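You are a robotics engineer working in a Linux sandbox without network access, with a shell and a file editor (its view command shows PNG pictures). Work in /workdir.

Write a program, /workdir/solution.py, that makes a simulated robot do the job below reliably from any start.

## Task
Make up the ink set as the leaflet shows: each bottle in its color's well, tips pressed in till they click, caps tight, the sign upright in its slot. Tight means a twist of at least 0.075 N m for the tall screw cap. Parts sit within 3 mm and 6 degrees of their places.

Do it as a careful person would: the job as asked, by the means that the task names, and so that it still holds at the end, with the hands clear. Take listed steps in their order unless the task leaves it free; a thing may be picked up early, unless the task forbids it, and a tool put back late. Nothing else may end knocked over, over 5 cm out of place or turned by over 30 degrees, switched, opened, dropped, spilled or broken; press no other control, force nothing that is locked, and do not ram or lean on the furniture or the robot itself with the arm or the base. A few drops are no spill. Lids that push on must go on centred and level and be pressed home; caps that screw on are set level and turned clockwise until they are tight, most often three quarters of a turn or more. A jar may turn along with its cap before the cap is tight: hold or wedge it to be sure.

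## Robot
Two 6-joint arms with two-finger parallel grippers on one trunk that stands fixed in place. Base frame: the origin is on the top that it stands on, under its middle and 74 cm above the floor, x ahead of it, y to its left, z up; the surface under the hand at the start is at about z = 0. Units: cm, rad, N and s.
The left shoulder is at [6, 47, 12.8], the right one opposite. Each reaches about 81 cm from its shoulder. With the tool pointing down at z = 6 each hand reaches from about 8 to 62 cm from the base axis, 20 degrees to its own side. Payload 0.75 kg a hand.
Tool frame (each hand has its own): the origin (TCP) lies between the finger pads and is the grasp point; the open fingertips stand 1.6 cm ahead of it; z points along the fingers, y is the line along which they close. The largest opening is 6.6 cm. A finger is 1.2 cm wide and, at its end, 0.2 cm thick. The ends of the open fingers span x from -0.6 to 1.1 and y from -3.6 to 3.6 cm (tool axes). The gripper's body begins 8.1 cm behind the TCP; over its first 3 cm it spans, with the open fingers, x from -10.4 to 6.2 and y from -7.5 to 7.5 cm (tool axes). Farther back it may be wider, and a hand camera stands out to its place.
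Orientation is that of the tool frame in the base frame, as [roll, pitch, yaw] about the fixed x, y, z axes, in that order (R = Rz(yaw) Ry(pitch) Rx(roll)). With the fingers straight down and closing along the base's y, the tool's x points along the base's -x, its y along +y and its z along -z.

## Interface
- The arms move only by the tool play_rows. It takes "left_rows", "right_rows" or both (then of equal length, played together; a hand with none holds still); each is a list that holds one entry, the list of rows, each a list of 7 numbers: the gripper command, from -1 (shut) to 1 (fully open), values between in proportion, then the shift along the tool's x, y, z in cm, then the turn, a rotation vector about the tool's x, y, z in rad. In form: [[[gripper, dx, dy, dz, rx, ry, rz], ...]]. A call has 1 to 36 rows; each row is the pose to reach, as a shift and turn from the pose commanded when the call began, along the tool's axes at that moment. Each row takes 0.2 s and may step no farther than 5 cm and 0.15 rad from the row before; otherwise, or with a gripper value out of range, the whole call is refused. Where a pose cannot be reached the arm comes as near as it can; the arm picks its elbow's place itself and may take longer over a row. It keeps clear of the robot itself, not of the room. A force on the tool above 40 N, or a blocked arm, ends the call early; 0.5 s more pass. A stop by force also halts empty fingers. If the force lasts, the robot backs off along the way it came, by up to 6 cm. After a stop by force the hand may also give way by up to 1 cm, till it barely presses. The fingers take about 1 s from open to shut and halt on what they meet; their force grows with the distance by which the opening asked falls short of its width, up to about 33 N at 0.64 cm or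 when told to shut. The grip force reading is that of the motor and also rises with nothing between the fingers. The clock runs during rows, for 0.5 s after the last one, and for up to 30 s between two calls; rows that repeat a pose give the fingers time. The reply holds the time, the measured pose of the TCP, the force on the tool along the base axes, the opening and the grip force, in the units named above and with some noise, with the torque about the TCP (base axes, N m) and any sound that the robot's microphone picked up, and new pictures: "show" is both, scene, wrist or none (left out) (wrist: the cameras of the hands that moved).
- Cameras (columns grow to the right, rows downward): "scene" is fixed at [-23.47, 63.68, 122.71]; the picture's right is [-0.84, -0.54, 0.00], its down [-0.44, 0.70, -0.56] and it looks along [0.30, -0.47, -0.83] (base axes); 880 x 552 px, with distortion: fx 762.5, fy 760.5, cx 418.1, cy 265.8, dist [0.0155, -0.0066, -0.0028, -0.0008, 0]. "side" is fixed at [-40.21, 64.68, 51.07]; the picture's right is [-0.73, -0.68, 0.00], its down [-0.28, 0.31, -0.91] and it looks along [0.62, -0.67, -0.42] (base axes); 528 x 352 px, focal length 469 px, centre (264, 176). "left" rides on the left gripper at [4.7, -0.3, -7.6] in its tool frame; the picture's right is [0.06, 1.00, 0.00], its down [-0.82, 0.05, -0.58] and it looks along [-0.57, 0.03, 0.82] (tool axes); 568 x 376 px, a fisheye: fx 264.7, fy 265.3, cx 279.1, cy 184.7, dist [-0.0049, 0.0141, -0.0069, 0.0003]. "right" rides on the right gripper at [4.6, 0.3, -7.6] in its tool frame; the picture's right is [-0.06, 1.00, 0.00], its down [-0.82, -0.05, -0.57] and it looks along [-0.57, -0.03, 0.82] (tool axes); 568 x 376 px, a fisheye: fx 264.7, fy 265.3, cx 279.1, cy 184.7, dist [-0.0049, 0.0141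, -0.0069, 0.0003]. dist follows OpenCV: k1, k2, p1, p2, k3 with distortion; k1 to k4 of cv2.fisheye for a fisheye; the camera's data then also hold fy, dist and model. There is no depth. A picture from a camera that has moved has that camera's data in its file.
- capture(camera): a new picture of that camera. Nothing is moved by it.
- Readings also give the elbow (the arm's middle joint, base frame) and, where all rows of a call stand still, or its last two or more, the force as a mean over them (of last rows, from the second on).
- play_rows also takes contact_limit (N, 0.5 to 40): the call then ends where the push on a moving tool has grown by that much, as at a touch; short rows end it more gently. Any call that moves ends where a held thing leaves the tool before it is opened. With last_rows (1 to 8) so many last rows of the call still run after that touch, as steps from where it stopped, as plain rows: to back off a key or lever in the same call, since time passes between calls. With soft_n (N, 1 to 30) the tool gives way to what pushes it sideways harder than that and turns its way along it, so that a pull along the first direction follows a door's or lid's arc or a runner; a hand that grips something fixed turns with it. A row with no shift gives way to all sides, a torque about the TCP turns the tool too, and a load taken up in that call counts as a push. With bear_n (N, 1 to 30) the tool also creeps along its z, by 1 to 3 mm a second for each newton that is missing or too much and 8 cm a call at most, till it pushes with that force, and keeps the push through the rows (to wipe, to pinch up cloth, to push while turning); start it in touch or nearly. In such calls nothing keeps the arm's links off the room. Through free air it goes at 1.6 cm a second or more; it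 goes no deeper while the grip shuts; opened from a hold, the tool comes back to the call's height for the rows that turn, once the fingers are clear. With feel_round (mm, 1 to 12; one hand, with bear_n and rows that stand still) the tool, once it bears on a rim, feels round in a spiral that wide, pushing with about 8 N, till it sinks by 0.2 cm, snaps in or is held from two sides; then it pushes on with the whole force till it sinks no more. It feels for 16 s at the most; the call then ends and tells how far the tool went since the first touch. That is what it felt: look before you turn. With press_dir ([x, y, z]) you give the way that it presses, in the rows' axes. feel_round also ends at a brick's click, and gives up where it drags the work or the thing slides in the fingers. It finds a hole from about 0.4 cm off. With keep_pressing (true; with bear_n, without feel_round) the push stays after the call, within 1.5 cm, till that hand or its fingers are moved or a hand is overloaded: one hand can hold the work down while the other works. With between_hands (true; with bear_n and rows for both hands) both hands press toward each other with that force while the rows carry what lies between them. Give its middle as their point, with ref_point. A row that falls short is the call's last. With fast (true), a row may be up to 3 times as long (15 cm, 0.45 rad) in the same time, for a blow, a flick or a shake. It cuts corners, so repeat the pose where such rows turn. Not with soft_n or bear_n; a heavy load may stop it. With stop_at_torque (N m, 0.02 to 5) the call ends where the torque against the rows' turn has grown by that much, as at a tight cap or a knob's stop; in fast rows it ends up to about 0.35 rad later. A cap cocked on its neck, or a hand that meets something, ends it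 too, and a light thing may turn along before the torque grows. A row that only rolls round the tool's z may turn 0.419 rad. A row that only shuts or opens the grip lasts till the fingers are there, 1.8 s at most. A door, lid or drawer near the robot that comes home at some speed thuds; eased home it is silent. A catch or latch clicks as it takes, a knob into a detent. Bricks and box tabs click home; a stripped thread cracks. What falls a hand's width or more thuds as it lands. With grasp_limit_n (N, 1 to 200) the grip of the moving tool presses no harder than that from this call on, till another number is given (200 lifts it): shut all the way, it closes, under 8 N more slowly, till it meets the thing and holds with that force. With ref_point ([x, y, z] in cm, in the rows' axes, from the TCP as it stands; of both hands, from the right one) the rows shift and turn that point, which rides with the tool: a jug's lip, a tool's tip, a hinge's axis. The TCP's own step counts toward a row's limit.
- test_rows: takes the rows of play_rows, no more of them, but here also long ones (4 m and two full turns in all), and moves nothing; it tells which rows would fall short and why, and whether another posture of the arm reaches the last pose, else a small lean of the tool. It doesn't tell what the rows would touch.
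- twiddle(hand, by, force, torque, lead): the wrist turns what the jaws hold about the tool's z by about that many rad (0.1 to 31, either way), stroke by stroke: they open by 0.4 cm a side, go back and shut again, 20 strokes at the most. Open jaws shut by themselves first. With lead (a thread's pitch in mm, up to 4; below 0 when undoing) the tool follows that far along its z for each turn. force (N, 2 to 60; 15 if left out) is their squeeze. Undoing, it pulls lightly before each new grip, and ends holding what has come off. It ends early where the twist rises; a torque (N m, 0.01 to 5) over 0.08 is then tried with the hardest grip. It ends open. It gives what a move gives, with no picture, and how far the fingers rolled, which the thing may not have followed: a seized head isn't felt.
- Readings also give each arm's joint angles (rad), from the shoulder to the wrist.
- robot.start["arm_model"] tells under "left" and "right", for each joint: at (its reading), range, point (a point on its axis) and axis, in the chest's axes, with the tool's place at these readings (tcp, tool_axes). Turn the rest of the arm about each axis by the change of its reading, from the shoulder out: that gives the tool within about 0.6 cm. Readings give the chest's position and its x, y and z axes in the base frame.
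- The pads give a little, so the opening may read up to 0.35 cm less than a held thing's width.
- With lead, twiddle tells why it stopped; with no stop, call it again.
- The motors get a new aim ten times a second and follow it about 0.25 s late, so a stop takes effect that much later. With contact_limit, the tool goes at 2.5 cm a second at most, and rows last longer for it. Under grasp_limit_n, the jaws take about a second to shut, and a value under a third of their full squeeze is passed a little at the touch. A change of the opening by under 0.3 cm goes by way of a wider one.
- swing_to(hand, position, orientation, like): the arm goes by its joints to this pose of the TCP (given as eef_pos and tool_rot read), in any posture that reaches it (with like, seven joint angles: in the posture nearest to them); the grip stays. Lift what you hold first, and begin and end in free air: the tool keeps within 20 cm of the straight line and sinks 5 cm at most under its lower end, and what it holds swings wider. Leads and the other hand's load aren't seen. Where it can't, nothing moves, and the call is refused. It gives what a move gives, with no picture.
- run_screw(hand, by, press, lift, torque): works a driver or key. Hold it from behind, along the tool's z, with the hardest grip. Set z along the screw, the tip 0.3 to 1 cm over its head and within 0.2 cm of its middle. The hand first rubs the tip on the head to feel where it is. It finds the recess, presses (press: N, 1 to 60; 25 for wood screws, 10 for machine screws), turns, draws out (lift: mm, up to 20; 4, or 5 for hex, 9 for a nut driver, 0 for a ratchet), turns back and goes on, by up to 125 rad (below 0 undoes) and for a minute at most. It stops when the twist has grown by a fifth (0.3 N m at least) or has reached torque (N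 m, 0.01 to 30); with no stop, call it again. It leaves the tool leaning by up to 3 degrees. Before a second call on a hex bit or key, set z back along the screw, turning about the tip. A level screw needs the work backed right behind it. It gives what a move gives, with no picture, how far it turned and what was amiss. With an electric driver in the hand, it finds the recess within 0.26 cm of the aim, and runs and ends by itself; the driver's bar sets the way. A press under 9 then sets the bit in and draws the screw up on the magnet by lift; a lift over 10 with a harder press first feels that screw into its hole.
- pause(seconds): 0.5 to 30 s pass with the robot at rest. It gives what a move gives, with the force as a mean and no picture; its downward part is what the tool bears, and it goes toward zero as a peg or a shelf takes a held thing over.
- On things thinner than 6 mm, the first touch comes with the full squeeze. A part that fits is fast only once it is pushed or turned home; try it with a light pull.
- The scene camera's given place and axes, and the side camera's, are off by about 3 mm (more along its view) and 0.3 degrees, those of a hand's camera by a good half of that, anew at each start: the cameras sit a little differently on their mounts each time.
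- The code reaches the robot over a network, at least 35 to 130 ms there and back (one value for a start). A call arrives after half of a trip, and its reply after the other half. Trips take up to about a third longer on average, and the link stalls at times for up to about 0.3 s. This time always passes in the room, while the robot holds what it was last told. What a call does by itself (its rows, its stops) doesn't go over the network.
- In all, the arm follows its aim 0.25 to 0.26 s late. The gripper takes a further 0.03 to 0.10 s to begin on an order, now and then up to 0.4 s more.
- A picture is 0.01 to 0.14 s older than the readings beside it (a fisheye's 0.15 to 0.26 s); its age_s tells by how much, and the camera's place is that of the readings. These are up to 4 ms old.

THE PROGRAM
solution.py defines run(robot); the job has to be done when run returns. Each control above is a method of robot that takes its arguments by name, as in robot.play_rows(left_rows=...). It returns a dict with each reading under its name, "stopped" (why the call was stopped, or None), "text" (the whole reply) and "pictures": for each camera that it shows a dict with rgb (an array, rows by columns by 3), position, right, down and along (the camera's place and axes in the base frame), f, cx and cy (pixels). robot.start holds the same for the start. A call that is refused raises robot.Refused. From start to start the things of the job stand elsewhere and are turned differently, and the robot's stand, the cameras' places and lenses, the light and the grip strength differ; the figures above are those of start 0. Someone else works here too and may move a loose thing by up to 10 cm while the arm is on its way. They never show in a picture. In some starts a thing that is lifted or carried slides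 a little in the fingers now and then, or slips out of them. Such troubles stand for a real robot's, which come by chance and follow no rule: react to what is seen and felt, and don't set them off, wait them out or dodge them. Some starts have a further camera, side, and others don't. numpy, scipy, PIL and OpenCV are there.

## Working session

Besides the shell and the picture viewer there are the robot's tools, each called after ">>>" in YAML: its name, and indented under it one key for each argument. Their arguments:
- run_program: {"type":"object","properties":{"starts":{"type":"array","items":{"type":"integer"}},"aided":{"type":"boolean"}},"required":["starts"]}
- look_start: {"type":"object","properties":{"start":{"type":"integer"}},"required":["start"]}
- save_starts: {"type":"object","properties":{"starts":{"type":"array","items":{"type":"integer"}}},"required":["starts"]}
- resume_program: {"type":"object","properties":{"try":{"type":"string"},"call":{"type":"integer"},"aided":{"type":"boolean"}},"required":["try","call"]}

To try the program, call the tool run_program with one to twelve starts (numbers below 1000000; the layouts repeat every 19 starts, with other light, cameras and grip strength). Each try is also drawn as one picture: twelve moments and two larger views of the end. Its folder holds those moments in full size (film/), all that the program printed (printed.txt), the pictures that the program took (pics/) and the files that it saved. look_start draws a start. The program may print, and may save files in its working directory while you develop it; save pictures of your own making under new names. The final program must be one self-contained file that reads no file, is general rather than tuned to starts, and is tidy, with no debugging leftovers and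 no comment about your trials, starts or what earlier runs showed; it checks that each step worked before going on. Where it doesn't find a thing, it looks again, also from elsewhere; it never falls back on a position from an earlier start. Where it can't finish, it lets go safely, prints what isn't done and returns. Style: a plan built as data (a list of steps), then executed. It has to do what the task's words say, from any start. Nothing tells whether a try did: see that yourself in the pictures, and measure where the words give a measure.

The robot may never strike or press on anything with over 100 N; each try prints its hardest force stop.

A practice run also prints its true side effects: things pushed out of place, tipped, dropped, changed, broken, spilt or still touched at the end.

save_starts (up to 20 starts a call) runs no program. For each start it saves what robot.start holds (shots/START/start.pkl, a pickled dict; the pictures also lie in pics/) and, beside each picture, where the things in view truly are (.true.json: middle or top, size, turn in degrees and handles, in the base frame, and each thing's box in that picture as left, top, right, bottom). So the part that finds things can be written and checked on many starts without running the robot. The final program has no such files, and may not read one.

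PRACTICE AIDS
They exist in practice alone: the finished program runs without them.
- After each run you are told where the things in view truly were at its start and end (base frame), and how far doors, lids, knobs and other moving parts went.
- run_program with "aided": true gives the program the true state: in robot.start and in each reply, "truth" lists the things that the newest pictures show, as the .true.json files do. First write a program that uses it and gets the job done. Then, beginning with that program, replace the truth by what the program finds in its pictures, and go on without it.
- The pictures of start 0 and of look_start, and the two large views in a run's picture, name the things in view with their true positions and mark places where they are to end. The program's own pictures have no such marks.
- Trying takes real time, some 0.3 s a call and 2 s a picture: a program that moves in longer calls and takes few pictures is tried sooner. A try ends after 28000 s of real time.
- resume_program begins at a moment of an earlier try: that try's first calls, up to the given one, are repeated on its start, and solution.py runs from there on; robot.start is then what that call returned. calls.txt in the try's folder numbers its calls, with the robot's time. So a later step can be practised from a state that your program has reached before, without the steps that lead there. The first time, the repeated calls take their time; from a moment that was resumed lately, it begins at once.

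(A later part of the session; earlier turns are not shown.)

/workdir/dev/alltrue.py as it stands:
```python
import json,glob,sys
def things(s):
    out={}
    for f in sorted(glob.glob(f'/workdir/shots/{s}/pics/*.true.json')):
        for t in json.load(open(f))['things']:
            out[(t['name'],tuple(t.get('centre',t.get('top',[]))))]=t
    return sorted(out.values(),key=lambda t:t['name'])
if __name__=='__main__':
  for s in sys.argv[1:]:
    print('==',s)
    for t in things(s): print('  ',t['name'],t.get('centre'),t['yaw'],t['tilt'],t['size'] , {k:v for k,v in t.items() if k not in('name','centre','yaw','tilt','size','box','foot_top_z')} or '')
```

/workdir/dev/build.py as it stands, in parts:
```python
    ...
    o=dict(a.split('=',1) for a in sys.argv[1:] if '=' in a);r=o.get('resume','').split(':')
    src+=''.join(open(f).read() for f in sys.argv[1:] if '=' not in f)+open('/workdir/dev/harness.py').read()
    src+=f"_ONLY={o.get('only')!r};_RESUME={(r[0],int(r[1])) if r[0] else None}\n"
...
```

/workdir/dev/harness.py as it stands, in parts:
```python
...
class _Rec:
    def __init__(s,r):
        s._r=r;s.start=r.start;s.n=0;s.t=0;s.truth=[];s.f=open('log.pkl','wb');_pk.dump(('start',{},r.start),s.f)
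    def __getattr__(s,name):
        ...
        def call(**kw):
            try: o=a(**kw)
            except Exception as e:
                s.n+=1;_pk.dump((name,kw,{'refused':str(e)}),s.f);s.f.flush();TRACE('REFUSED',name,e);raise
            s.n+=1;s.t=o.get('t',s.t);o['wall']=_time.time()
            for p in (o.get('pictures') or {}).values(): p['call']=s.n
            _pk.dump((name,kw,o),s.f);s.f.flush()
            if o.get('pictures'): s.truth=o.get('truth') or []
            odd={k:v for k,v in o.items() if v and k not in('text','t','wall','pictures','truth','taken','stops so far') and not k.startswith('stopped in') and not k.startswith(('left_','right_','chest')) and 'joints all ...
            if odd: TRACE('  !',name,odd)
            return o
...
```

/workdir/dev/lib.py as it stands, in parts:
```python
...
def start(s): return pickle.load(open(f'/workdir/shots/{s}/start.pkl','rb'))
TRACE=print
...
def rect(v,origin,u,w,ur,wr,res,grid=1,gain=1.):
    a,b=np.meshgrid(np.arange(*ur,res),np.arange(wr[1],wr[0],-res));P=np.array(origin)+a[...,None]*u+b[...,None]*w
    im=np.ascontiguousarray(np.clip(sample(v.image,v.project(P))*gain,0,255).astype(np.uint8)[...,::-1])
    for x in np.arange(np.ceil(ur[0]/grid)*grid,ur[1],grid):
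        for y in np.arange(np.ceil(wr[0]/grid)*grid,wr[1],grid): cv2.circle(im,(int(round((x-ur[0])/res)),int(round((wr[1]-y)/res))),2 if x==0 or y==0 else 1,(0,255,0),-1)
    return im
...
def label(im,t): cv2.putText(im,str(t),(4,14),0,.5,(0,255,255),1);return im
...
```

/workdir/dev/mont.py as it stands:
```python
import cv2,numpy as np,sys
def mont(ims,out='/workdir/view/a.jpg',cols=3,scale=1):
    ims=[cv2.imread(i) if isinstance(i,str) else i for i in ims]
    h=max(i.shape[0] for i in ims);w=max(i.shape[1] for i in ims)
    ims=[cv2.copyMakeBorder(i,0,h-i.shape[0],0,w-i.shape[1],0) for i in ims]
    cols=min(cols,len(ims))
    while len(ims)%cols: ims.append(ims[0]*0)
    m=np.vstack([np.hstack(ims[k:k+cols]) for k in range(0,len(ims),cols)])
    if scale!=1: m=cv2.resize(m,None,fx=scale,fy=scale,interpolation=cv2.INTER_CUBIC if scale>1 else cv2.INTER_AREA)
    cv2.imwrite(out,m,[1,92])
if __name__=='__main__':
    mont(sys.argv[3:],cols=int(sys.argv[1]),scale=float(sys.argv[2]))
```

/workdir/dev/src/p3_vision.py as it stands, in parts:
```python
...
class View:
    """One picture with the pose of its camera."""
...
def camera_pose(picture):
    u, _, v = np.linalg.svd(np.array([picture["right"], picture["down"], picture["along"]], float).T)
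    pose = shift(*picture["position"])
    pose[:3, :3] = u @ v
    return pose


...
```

```bash
cd /workdir/dev; python - <<'E'
def sub(f,a,b):
    s=open(f).read();assert a in s,(f,a);open(f,'w').write(s.replace(a,b))
sub('harness.py',"""            if odd: TRACE""","""            for k in [k for k in odd if 'hardest' in k]:
                if s.hard.get(k)==odd[k]: del odd[k]
                else: s.hard[k]=odd[k];print('PRESS',s.n,k,odd[k])
            if odd: TRACE""")
sub('harness.py',"s.truth=[];s.f=","s.truth=[];s.hard={};s.f=")
E
sed -i "/! play_rows {'hardest[^,]*,[^,]*}$/d; s/, 'hardest press of base, trunk or arm so far': / H/" /workdir/runs/021*/trace.txt
for r in 021_start8 021_start0 021_start3; do grep -B4 "TROUBLE.*\(stopped\|clear way\)" /workdir/runs/$r/trace.txt | grep -v "follow\|view\|sighting\|TROUBLE\|STEP" | cut -c1-260| head -18; done
cat > t2.py <<'E'
from lib import *
ims=[]
for s in (1,3,2):
    o=start(s);pic=o['pictures']['scene'];v=View(pic,camera_pose(pic),np.ones(3))
    ims.append(label(rect(v,(0,0,0),-Y,X,(-90,90),(-25,85),.25,10,1.5),s))
mont(ims,cols=2)
E
python t2.py
```

```text
[813 1018s] search ['tip'] [-17.51 -26.75   1.6 ] 3
[813 1018s] travel right 0 0 1.9 [ 1.52 -0.85  2.7  -0.44  0.96  0.86]
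[814 1022s]   ! play_rows {'stopped': 'stopped in row 5 (right hand): the arm was blocked (upper arm on something outside); the commanded pose is now the measured one' H'74 N'}
[71 256s] search ['tip'] [-18. -32.   1.] 0
[71 256s] travel right 0 0 1.9 [ 1.43 -0.88  2.65 -0.22  1.25  0.64]
[72 265s]   ! play_rows {'stopped': 'stopped in row 18 (right hand): the arm was blocked (upper arm on something outside); the commanded pose is now the measured one' H'103 N'}
--
[140 466s] search ['tip'] [30. 52.  1.] 0
--
[1787 2628s]   settle [ -0.9   -1.92 -17.16  -1.66   1.27   0.13]
[1788 2629s]   settle [-2.11 -0.67 -7.54 -0.86  0.7   0.05]
[1789 2630s]   ! play_rows {'stopped': 'stopped in row 2 (right hand): the force on the tool passed its limit at 42 N (the readings are from after the stop); the commanded pose is now the measured one' H'103 N'}
--
[1875 2838s]   settle [-1.08 -0.78 -5.94 -0.54  0.4   0.26]
[1876 2839s]   settle [-0.9  -0.52 -5.95 -0.48  0.35  0.26]
[1877 2840s]   ! play_rows {'stopped': 'stopped in row 2 (right hand): the force on the tool passed its limit at 41 N (the readings are from after the stop); the commanded pose is now the measured one' H'103 N'}
--
[1947 3003s] search ['cap'] [-28. -24.   1.] 0
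[1947 3003s] travel right 0 0 1.9 [ 1.95 -0.91  2.74 -0.28  0.92  0.43]
[1948 3011s]   ! play_rows {'stopped': 'stopped in row 24 (right hand): the arm was blocked (upper arm on something outside); the commanded pose is now the measured one' H'103 N'}
[80 414s] search ['green bottle', 'tip', 'tip'] [-32. -40.   1.] 0
--
[143 669s] search ['green bottle', 'tip'] [-32. -38.   1.] 0
[143 669s] travel right 0 0 1.9 [ 1.83 -0.68  2.55 -0.04  1.27  0.29]
[144 680s]   ! play_rows {'stopped': 'stopped in row 6 (right hand): the arm was blocked (upper arm on something outside); the commanded pose is now the measured one' H'61 N'}
--
[189 808s] search ['green bottle', 'tip'] [ 10. -56.   1.] 0
[189 808s] travel right 0 0 1.9 [-0.44  0.32  1.64  0.42  1.43 -2.1 ]
[190 820s]   ! play_rows {'stopped': 'stopped in row 12 (right hand): the arm was blocked; the commanded pose is now the measured one' H'61 N'}
--
[255 1052s] search ['green bottle', 'tip'] [ -4. -56.   1.] 0
[255 1052s] travel right 0 0 1.9 [-0.64 -0.04  2.13  0.37  1.38 -2.32]
[256 1065s]   ! play_rows {'stopped': 'stopped in row 16 (right hand): the arm was blocked (forearm on something outside); the commanded pose is now the measured one' H'61 N'}
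--
[307 1214s] search ['green bottle'] [ -4. -56.   1.] 0
[307 1214s] travel right 0 0 1.9 [-0.64 -0.04  2.13  0.37  1.38 -2.32]
[308 1222s]   ! play_rows {'stopped': 'stopped in row 16 (right hand): the arm was blocked (forearm on something outside); the commanded pose is now the measured one' H'61 N'}
```

View /workdir/view/a.jpg

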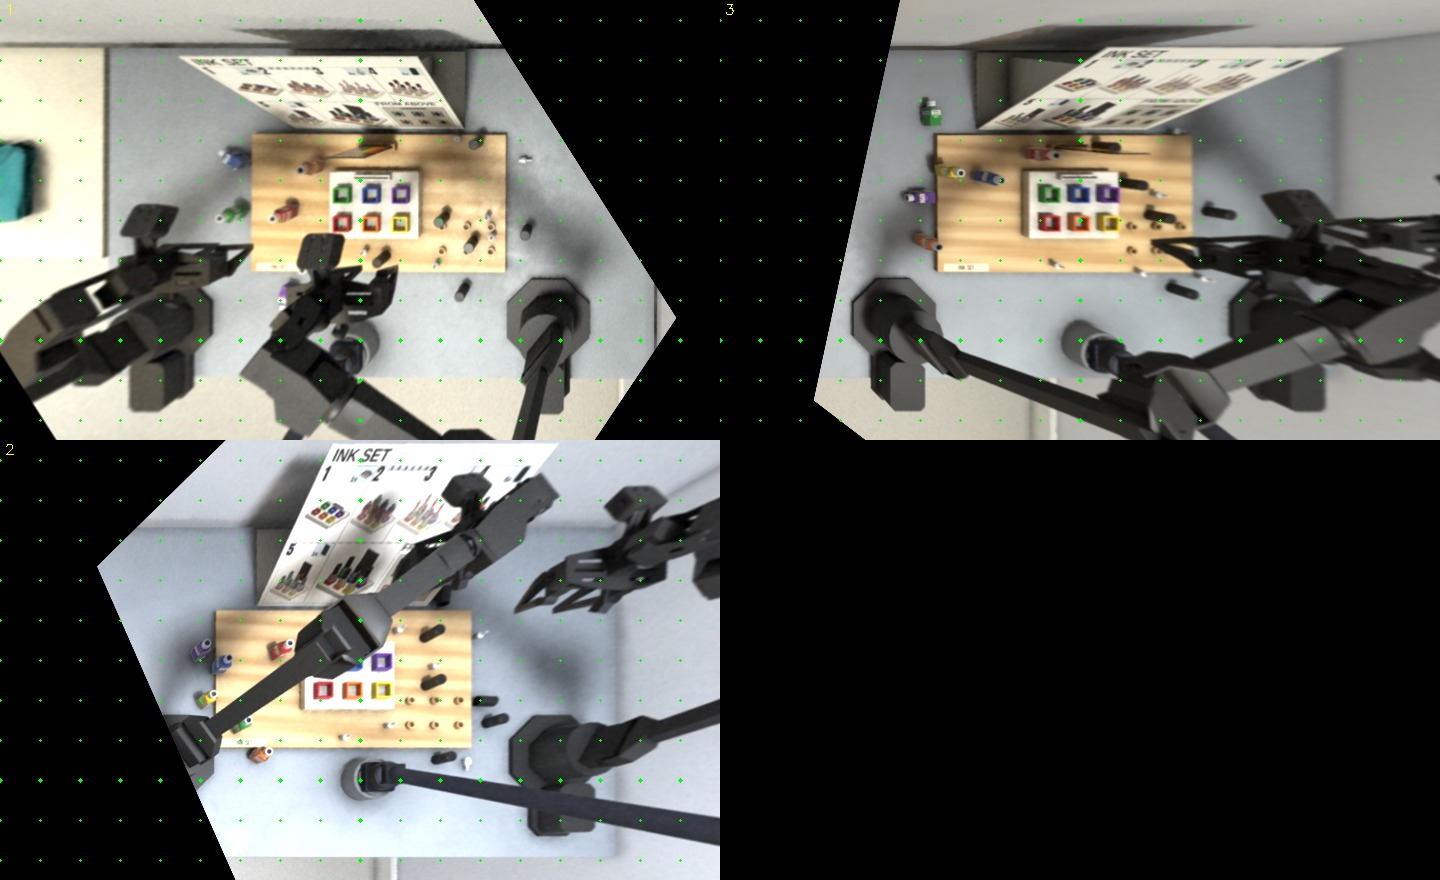

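```bash
cd /workdir/dev; wc -l src/*; cat src/p1_geometry.py src/p2_models.py
```

```text
  159 src/p1_geometry.py
   71 src/p2_models.py
  349 src/p3_vision.py
  156 src/p4_finding.py
  277 src/p5_arm.py
   89 src/p6_planning.py
  197 src/p7_bench.py
  263 src/p8_job.py
   43 src/p9_plan.py
 1604 total
"""Make up the ink set: bottles into their wells, tips clicked in, caps tightened, sign into its slot.

All poses are 4 x 4 matrices in cm.  The world frame lies on the table under the middle of the six
wells, x toward the leaflet and z up.  A part's frame lies in the middle of its foot, z along its axis.
"""
import contextlib
import functools
import itertools
from collections import namedtuple

import cv2
import numpy as np
from scipy.spatial.transform import Rotation

# ---------------------------------------------------------------------------------------------
# Geometry
# ---------------------------------------------------------------------------------------------

X, Y, Z = np.eye(3)


def unit(v):
    v = np.asarray(v, float)
    return v / np.maximum(np.linalg.norm(v, axis=-1, keepdims=True), 1e-12)


def shift(x=0.0, y=0.0, z=0.0):
    pose = np.eye(4)
    pose[:3, 3] = x, y, z
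    return pose


def turn(vector):
    pose = np.eye(4)
    pose[:3, :3] = cv2.Rodrigues(np.asarray(vector, float))[0]
    return pose


def rotvec(pose):
    return Rotation.from_matrix(pose[:3, :3]).as_rotvec()


def inverse(pose):
    return np.linalg.inv(pose)


def apply(pose, points):
    return np.asarray(points, float) @ pose[:3, :3].T + pose[:3, 3]


def nudged(pose, twist):
    """The pose shifted by twist[:3] and turned about its own origin by twist[3:], in world axes."""
    new = turn(twist[3:]) @ pose
    new[:3, 3] = pose[:3, 3] + twist[:3]
    return new


def twist_between(old, new):
    return np.r_[new[:3, 3] - old[:3, 3], rotvec(new[:3, :3] @ old[:3, :3].T)]


def raised(pose, height):
    return shift(z=height) @ pose


def pointing_down(facing, tilt):
    """A tool's turn: fingers down, then tilted to point toward the heading that it faces."""
    return turn(Z * facing) @ turn(Y * (np.pi - tilt))


def lean(pose):
    """Angle between a frame's z and the vertical."""
    return float(np.arccos(np.clip(pose[2, 2], -1, 1)))


def heading(vector):
    return float(np.arctan2(vector[1], vector[0]))


def wrapped(angle, period=2 * np.pi):
    return (angle + period / 2) % period - period / 2


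def pose_jacobian(function, values, step=1e-5):
    """Twist of function(values) per unit of each value."""
    here = function(values)
    columns = []
    for change in np.eye(len(values)) * step:
        there = function(values + change)
        spin = there[:3, :3] @ here[:3, :3].T
        columns.append([*(there[:3, 3] - here[:3, 3]), spin[2, 1], spin[0, 2], spin[1, 0]])
    return np.array(columns).T / step


def box_corners(low, high):
    return np.array(list(itertools.product(*zip(low, high))), float)


def circle(radius, z, count=24):
    angles = np.arange(count) * 2 * np.pi / count
    return np.c_[radius * np.cos(angles), radius * np.sin(angles), np.full(count, z)]


Solid = namedtuple("Solid", "pose half round")


def block(low, high, pose=np.eye(4)):
    return Solid(pose @ shift(*np.add(low, high) / 2), np.subtract(high, low) / 2, False)


def post(radius, bottom, top, pose=np.eye(4)):
    return block((-radius, -radius, bottom), (radius, radius, top), pose)._replace(round=True)


def rod(start, end, radius):
    along = np.subtract(end, start)
    pose = shift(*start) @ turn(Z * heading(along)) @ turn(Y * np.arccos(unit(along)[2]))
    return post(radius, 0, np.linalg.norm(along), pose)


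def moved(pose, solids):
    return [solid._replace(pose=pose @ solid.pose) for solid in solids]


class Obstacles:
    """Blocks and posts that things must keep clear of and that cameras cannot see through."""

    def __init__(self, solids):
        self.frames = inverse(np.array([solid.pose for solid in solids]))
        self.half = np.array([solid.half for solid in solids])[:, :, None]
        self.round = np.array([solid.round for solid in solids])[:, None]

    def local(self, points, chosen=slice(None)):
        return self.frames[chosen, :3, :3] @ points.T + self.frames[chosen, :3, 3:]

    def distances(self, points, chosen=slice(None)):
        local, half = np.abs(self.local(points, chosen)), self.half[chosen]
        x, y, z = np.moveaxis(local - half, 1, 0)
        x = np.where(self.round[chosen], np.sqrt(local[:, 0] ** 2 + local[:, 1] ** 2) - half[:, 0], x)
        y = np.where(self.round[chosen], -np.inf, y)
        outside = np.sqrt(sum(np.maximum(gap, 0) ** 2 for gap in (x, y, z)))
        return outside + np.minimum(np.maximum(np.maximum(x, y), z), 0)

    def clearance(self, points, enough=3.0):
        """The least distance of these points from any obstacle; more than enough counts as enough."""
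        middle = points.mean(0, keepdims=True)
        near = self.distances(middle)[:, 0] < np.sqrt(((points - middle) ** 2).sum(1).max()) + enough
        return self.distances(points, near).min(initial=enough)

    def hide(self, eye, points):
        start = self.local(eye[None])
        ray = self.local(points) - start + 1e-9
        first, second = (-self.half - start) / ray, (self.half - start) / ray
        enters, leaves = np.minimum(first, second).max(1), np.maximum(first, second).min(1)
        nearest = np.clip(-(start * ray)[:, :2].sum(1) / (ray[:, :2] ** 2).sum(1), enters, np.minimum(leaves, 1))
        passes = self.round & (((start + nearest[:, None] * ray)[:, :2] ** 2).sum(1) > self.half[:, 0] ** 2)
        return ((enters < leaves) & (enters > 0) & (enters < 1) & ~passes).any(0)


# ---------------------------------------------------------------------------------------------
# The station and the parts
# ---------------------------------------------------------------------------------------------

Colour = namedtuple("Colour", "hue width well")
COLOURS = {
    "red": Colour(356, 14, (-3.4, 7.0)),
    "orange": Colour(22, 10, (-3.4, 0.0)),
    "yellow": Colour(52, 11, (-3.4, -7.0)),
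    "green": Colour(130, 35, (3.4, 7.0)),
    "blue": Colour(222, 18, (3.4, 0.0)),
    "purple": Colour(268, 24, (3.4, -7.0)),
}
BOARD_Z, TRAY_Z, WELL_Z = 1.2, 3.22, 4.78
BOARD = np.array([[-16.33, -31.43], [17.5, 31.43]])
TRAY = np.array([[-7.3, -10.66], [8.65, 10.66]])
WELL_OUTSIDE, WELL_INSIDE = 1.85, 1.5
SLOT_X, SLOT_Z, HOLDER_X = 7.55, 4.3, 13.95
LEAFLET = shift(19.2) @ turn(Y * np.radians(30))

FLOORS = [block((-200, -200, -9), (200, 200, 0)), block((*BOARD[0], -9), (*BOARD[1], BOARD_Z))]
STATION = [block((*TRAY[0], 0), (*TRAY[1], TRAY_Z))]
STATION += [block((-WELL_OUTSIDE,) * 3, (WELL_OUTSIDE, WELL_OUTSIDE, WELL_Z), shift(*colour.well))
            for colour in COLOURS.values()]
FIXTURES = [block((-0.6, -4.5, 0), (0.6, 4.5, SLOT_Z), shift(SLOT_X)),
            block((-0.9, -4.8, 0), (0.9, 4.8, 2.6), shift(HOLDER_X)),
            block((0, -21, 0), (0.6, 21, 30), LEAFLET),
            block((19.2, -21, 0), (35, 21, 0.2)),
            block((34.5, -200, 0), (200, 200, 200))]
FIXTURES += [post(1.0, 0, 2.0, shift(x, y)) for x in (-5.0, -11.0) for y in (-16.1, -22.1, -28.1)]

# The robot's own mast, in its base frame.
MAST = [post(5.2, 0, 4.5), post(4.2, 4.5, 10), rod((-1, 0, 9), (-11, 0, 40), 3), post(11, 36, 70, shift(-8))]

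# A kind of part: its height and half its width, the height at which it is gripped and by which point of
# the pads, how far it sinks into its place, the turns about its axis that leave it the same, the outline
# (radius, z) of what is round about it, and the solids that stand for it as an obstacle.
Kind = namedtuple("Kind", "name height radius grip pad depth spins profile solids")
QUARTER_TURNS, ANY_TURN = np.arange(4) * np.pi / 2, np.arange(16) * np.pi / 8
BOTTLE = Kind("bottle", 6.2, 1.4, 3.1, (0.3, 0, 0.9), WELL_Z - TRAY_Z, QUARTER_TURNS,
              [(0, 4.9), (0.88, 4.9), (0.88, 6.2), (0, 6.2)],
              [block((-1.4, -1.4, 0), (1.4, 1.4, 4.5)), post(0.9, 4.5, 6.2)])
TIP = Kind("tip", 3.2, 0.75, 1.15, (0.35, 0, 1.35), 0.7, ANY_TURN,
           [(0, 0), (0.55, 0), (0.55, 0.7), (0.75, 0.7), (0.75, 1.6), (0.3, 2.0), (0.18, 3.2), (0, 3.2)],
           [post(0.75, 0, 2.0), post(0.4, 2.0, 3.2)])
CAP = Kind("cap", 4.2, 1.25, 2.3, (0.3, 0, 0.9), 1.9, ANY_TURN,
           [(0, 0), (1.25, 0), (1.25, 2.0), (1.2, 4.1), (1.1, 4.2), (0, 4.2)], [post(1.25, 0, 4.2)])
SIGN = Kind("sign", 12.5, 0.15, 10.7, (0.3, 0, 0.9), SLOT_Z - TRAY_Z, [0.0], [],
            [block((-4, -0.15, 0), (4, 0.15, 12.5))])

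# Heights over a bottle's foot of a tip that is home, and of a cap that is loose and tight.
TIP_HOME, CAP_LOOSE, CAP_TIGHT = 5.5, 5.5, 5.0
SIGN_IN_HOLDER = shift(HOLDER_X, 0, BOARD_Z) @ turn(Z * np.pi / 2)
SIGN_IN_SLOT = shift(SLOT_X, 0, TRAY_Z) @ turn(Z * np.pi / 2)


def floor_height(points):
    """Height of the table, the board or the tray under these points."""
    flat = np.asarray(points)[..., :2]
    on_board, on_tray = (((flat > low) & (flat < high)).all(-1) for low, high in (BOARD, TRAY))
    return np.where(on_tray, TRAY_Z, on_board * BOARD_Z)


def standing(x, y, yaw=0.0):
    return shift(x, y, floor_height((x, y))) @ turn(Z * yaw)


def lying(kind, x, y, yaw):
    return standing(x, y, yaw) @ shift(-kind.height / 2, 0, kind.radius) @ turn(Y * np.pi / 2)
```

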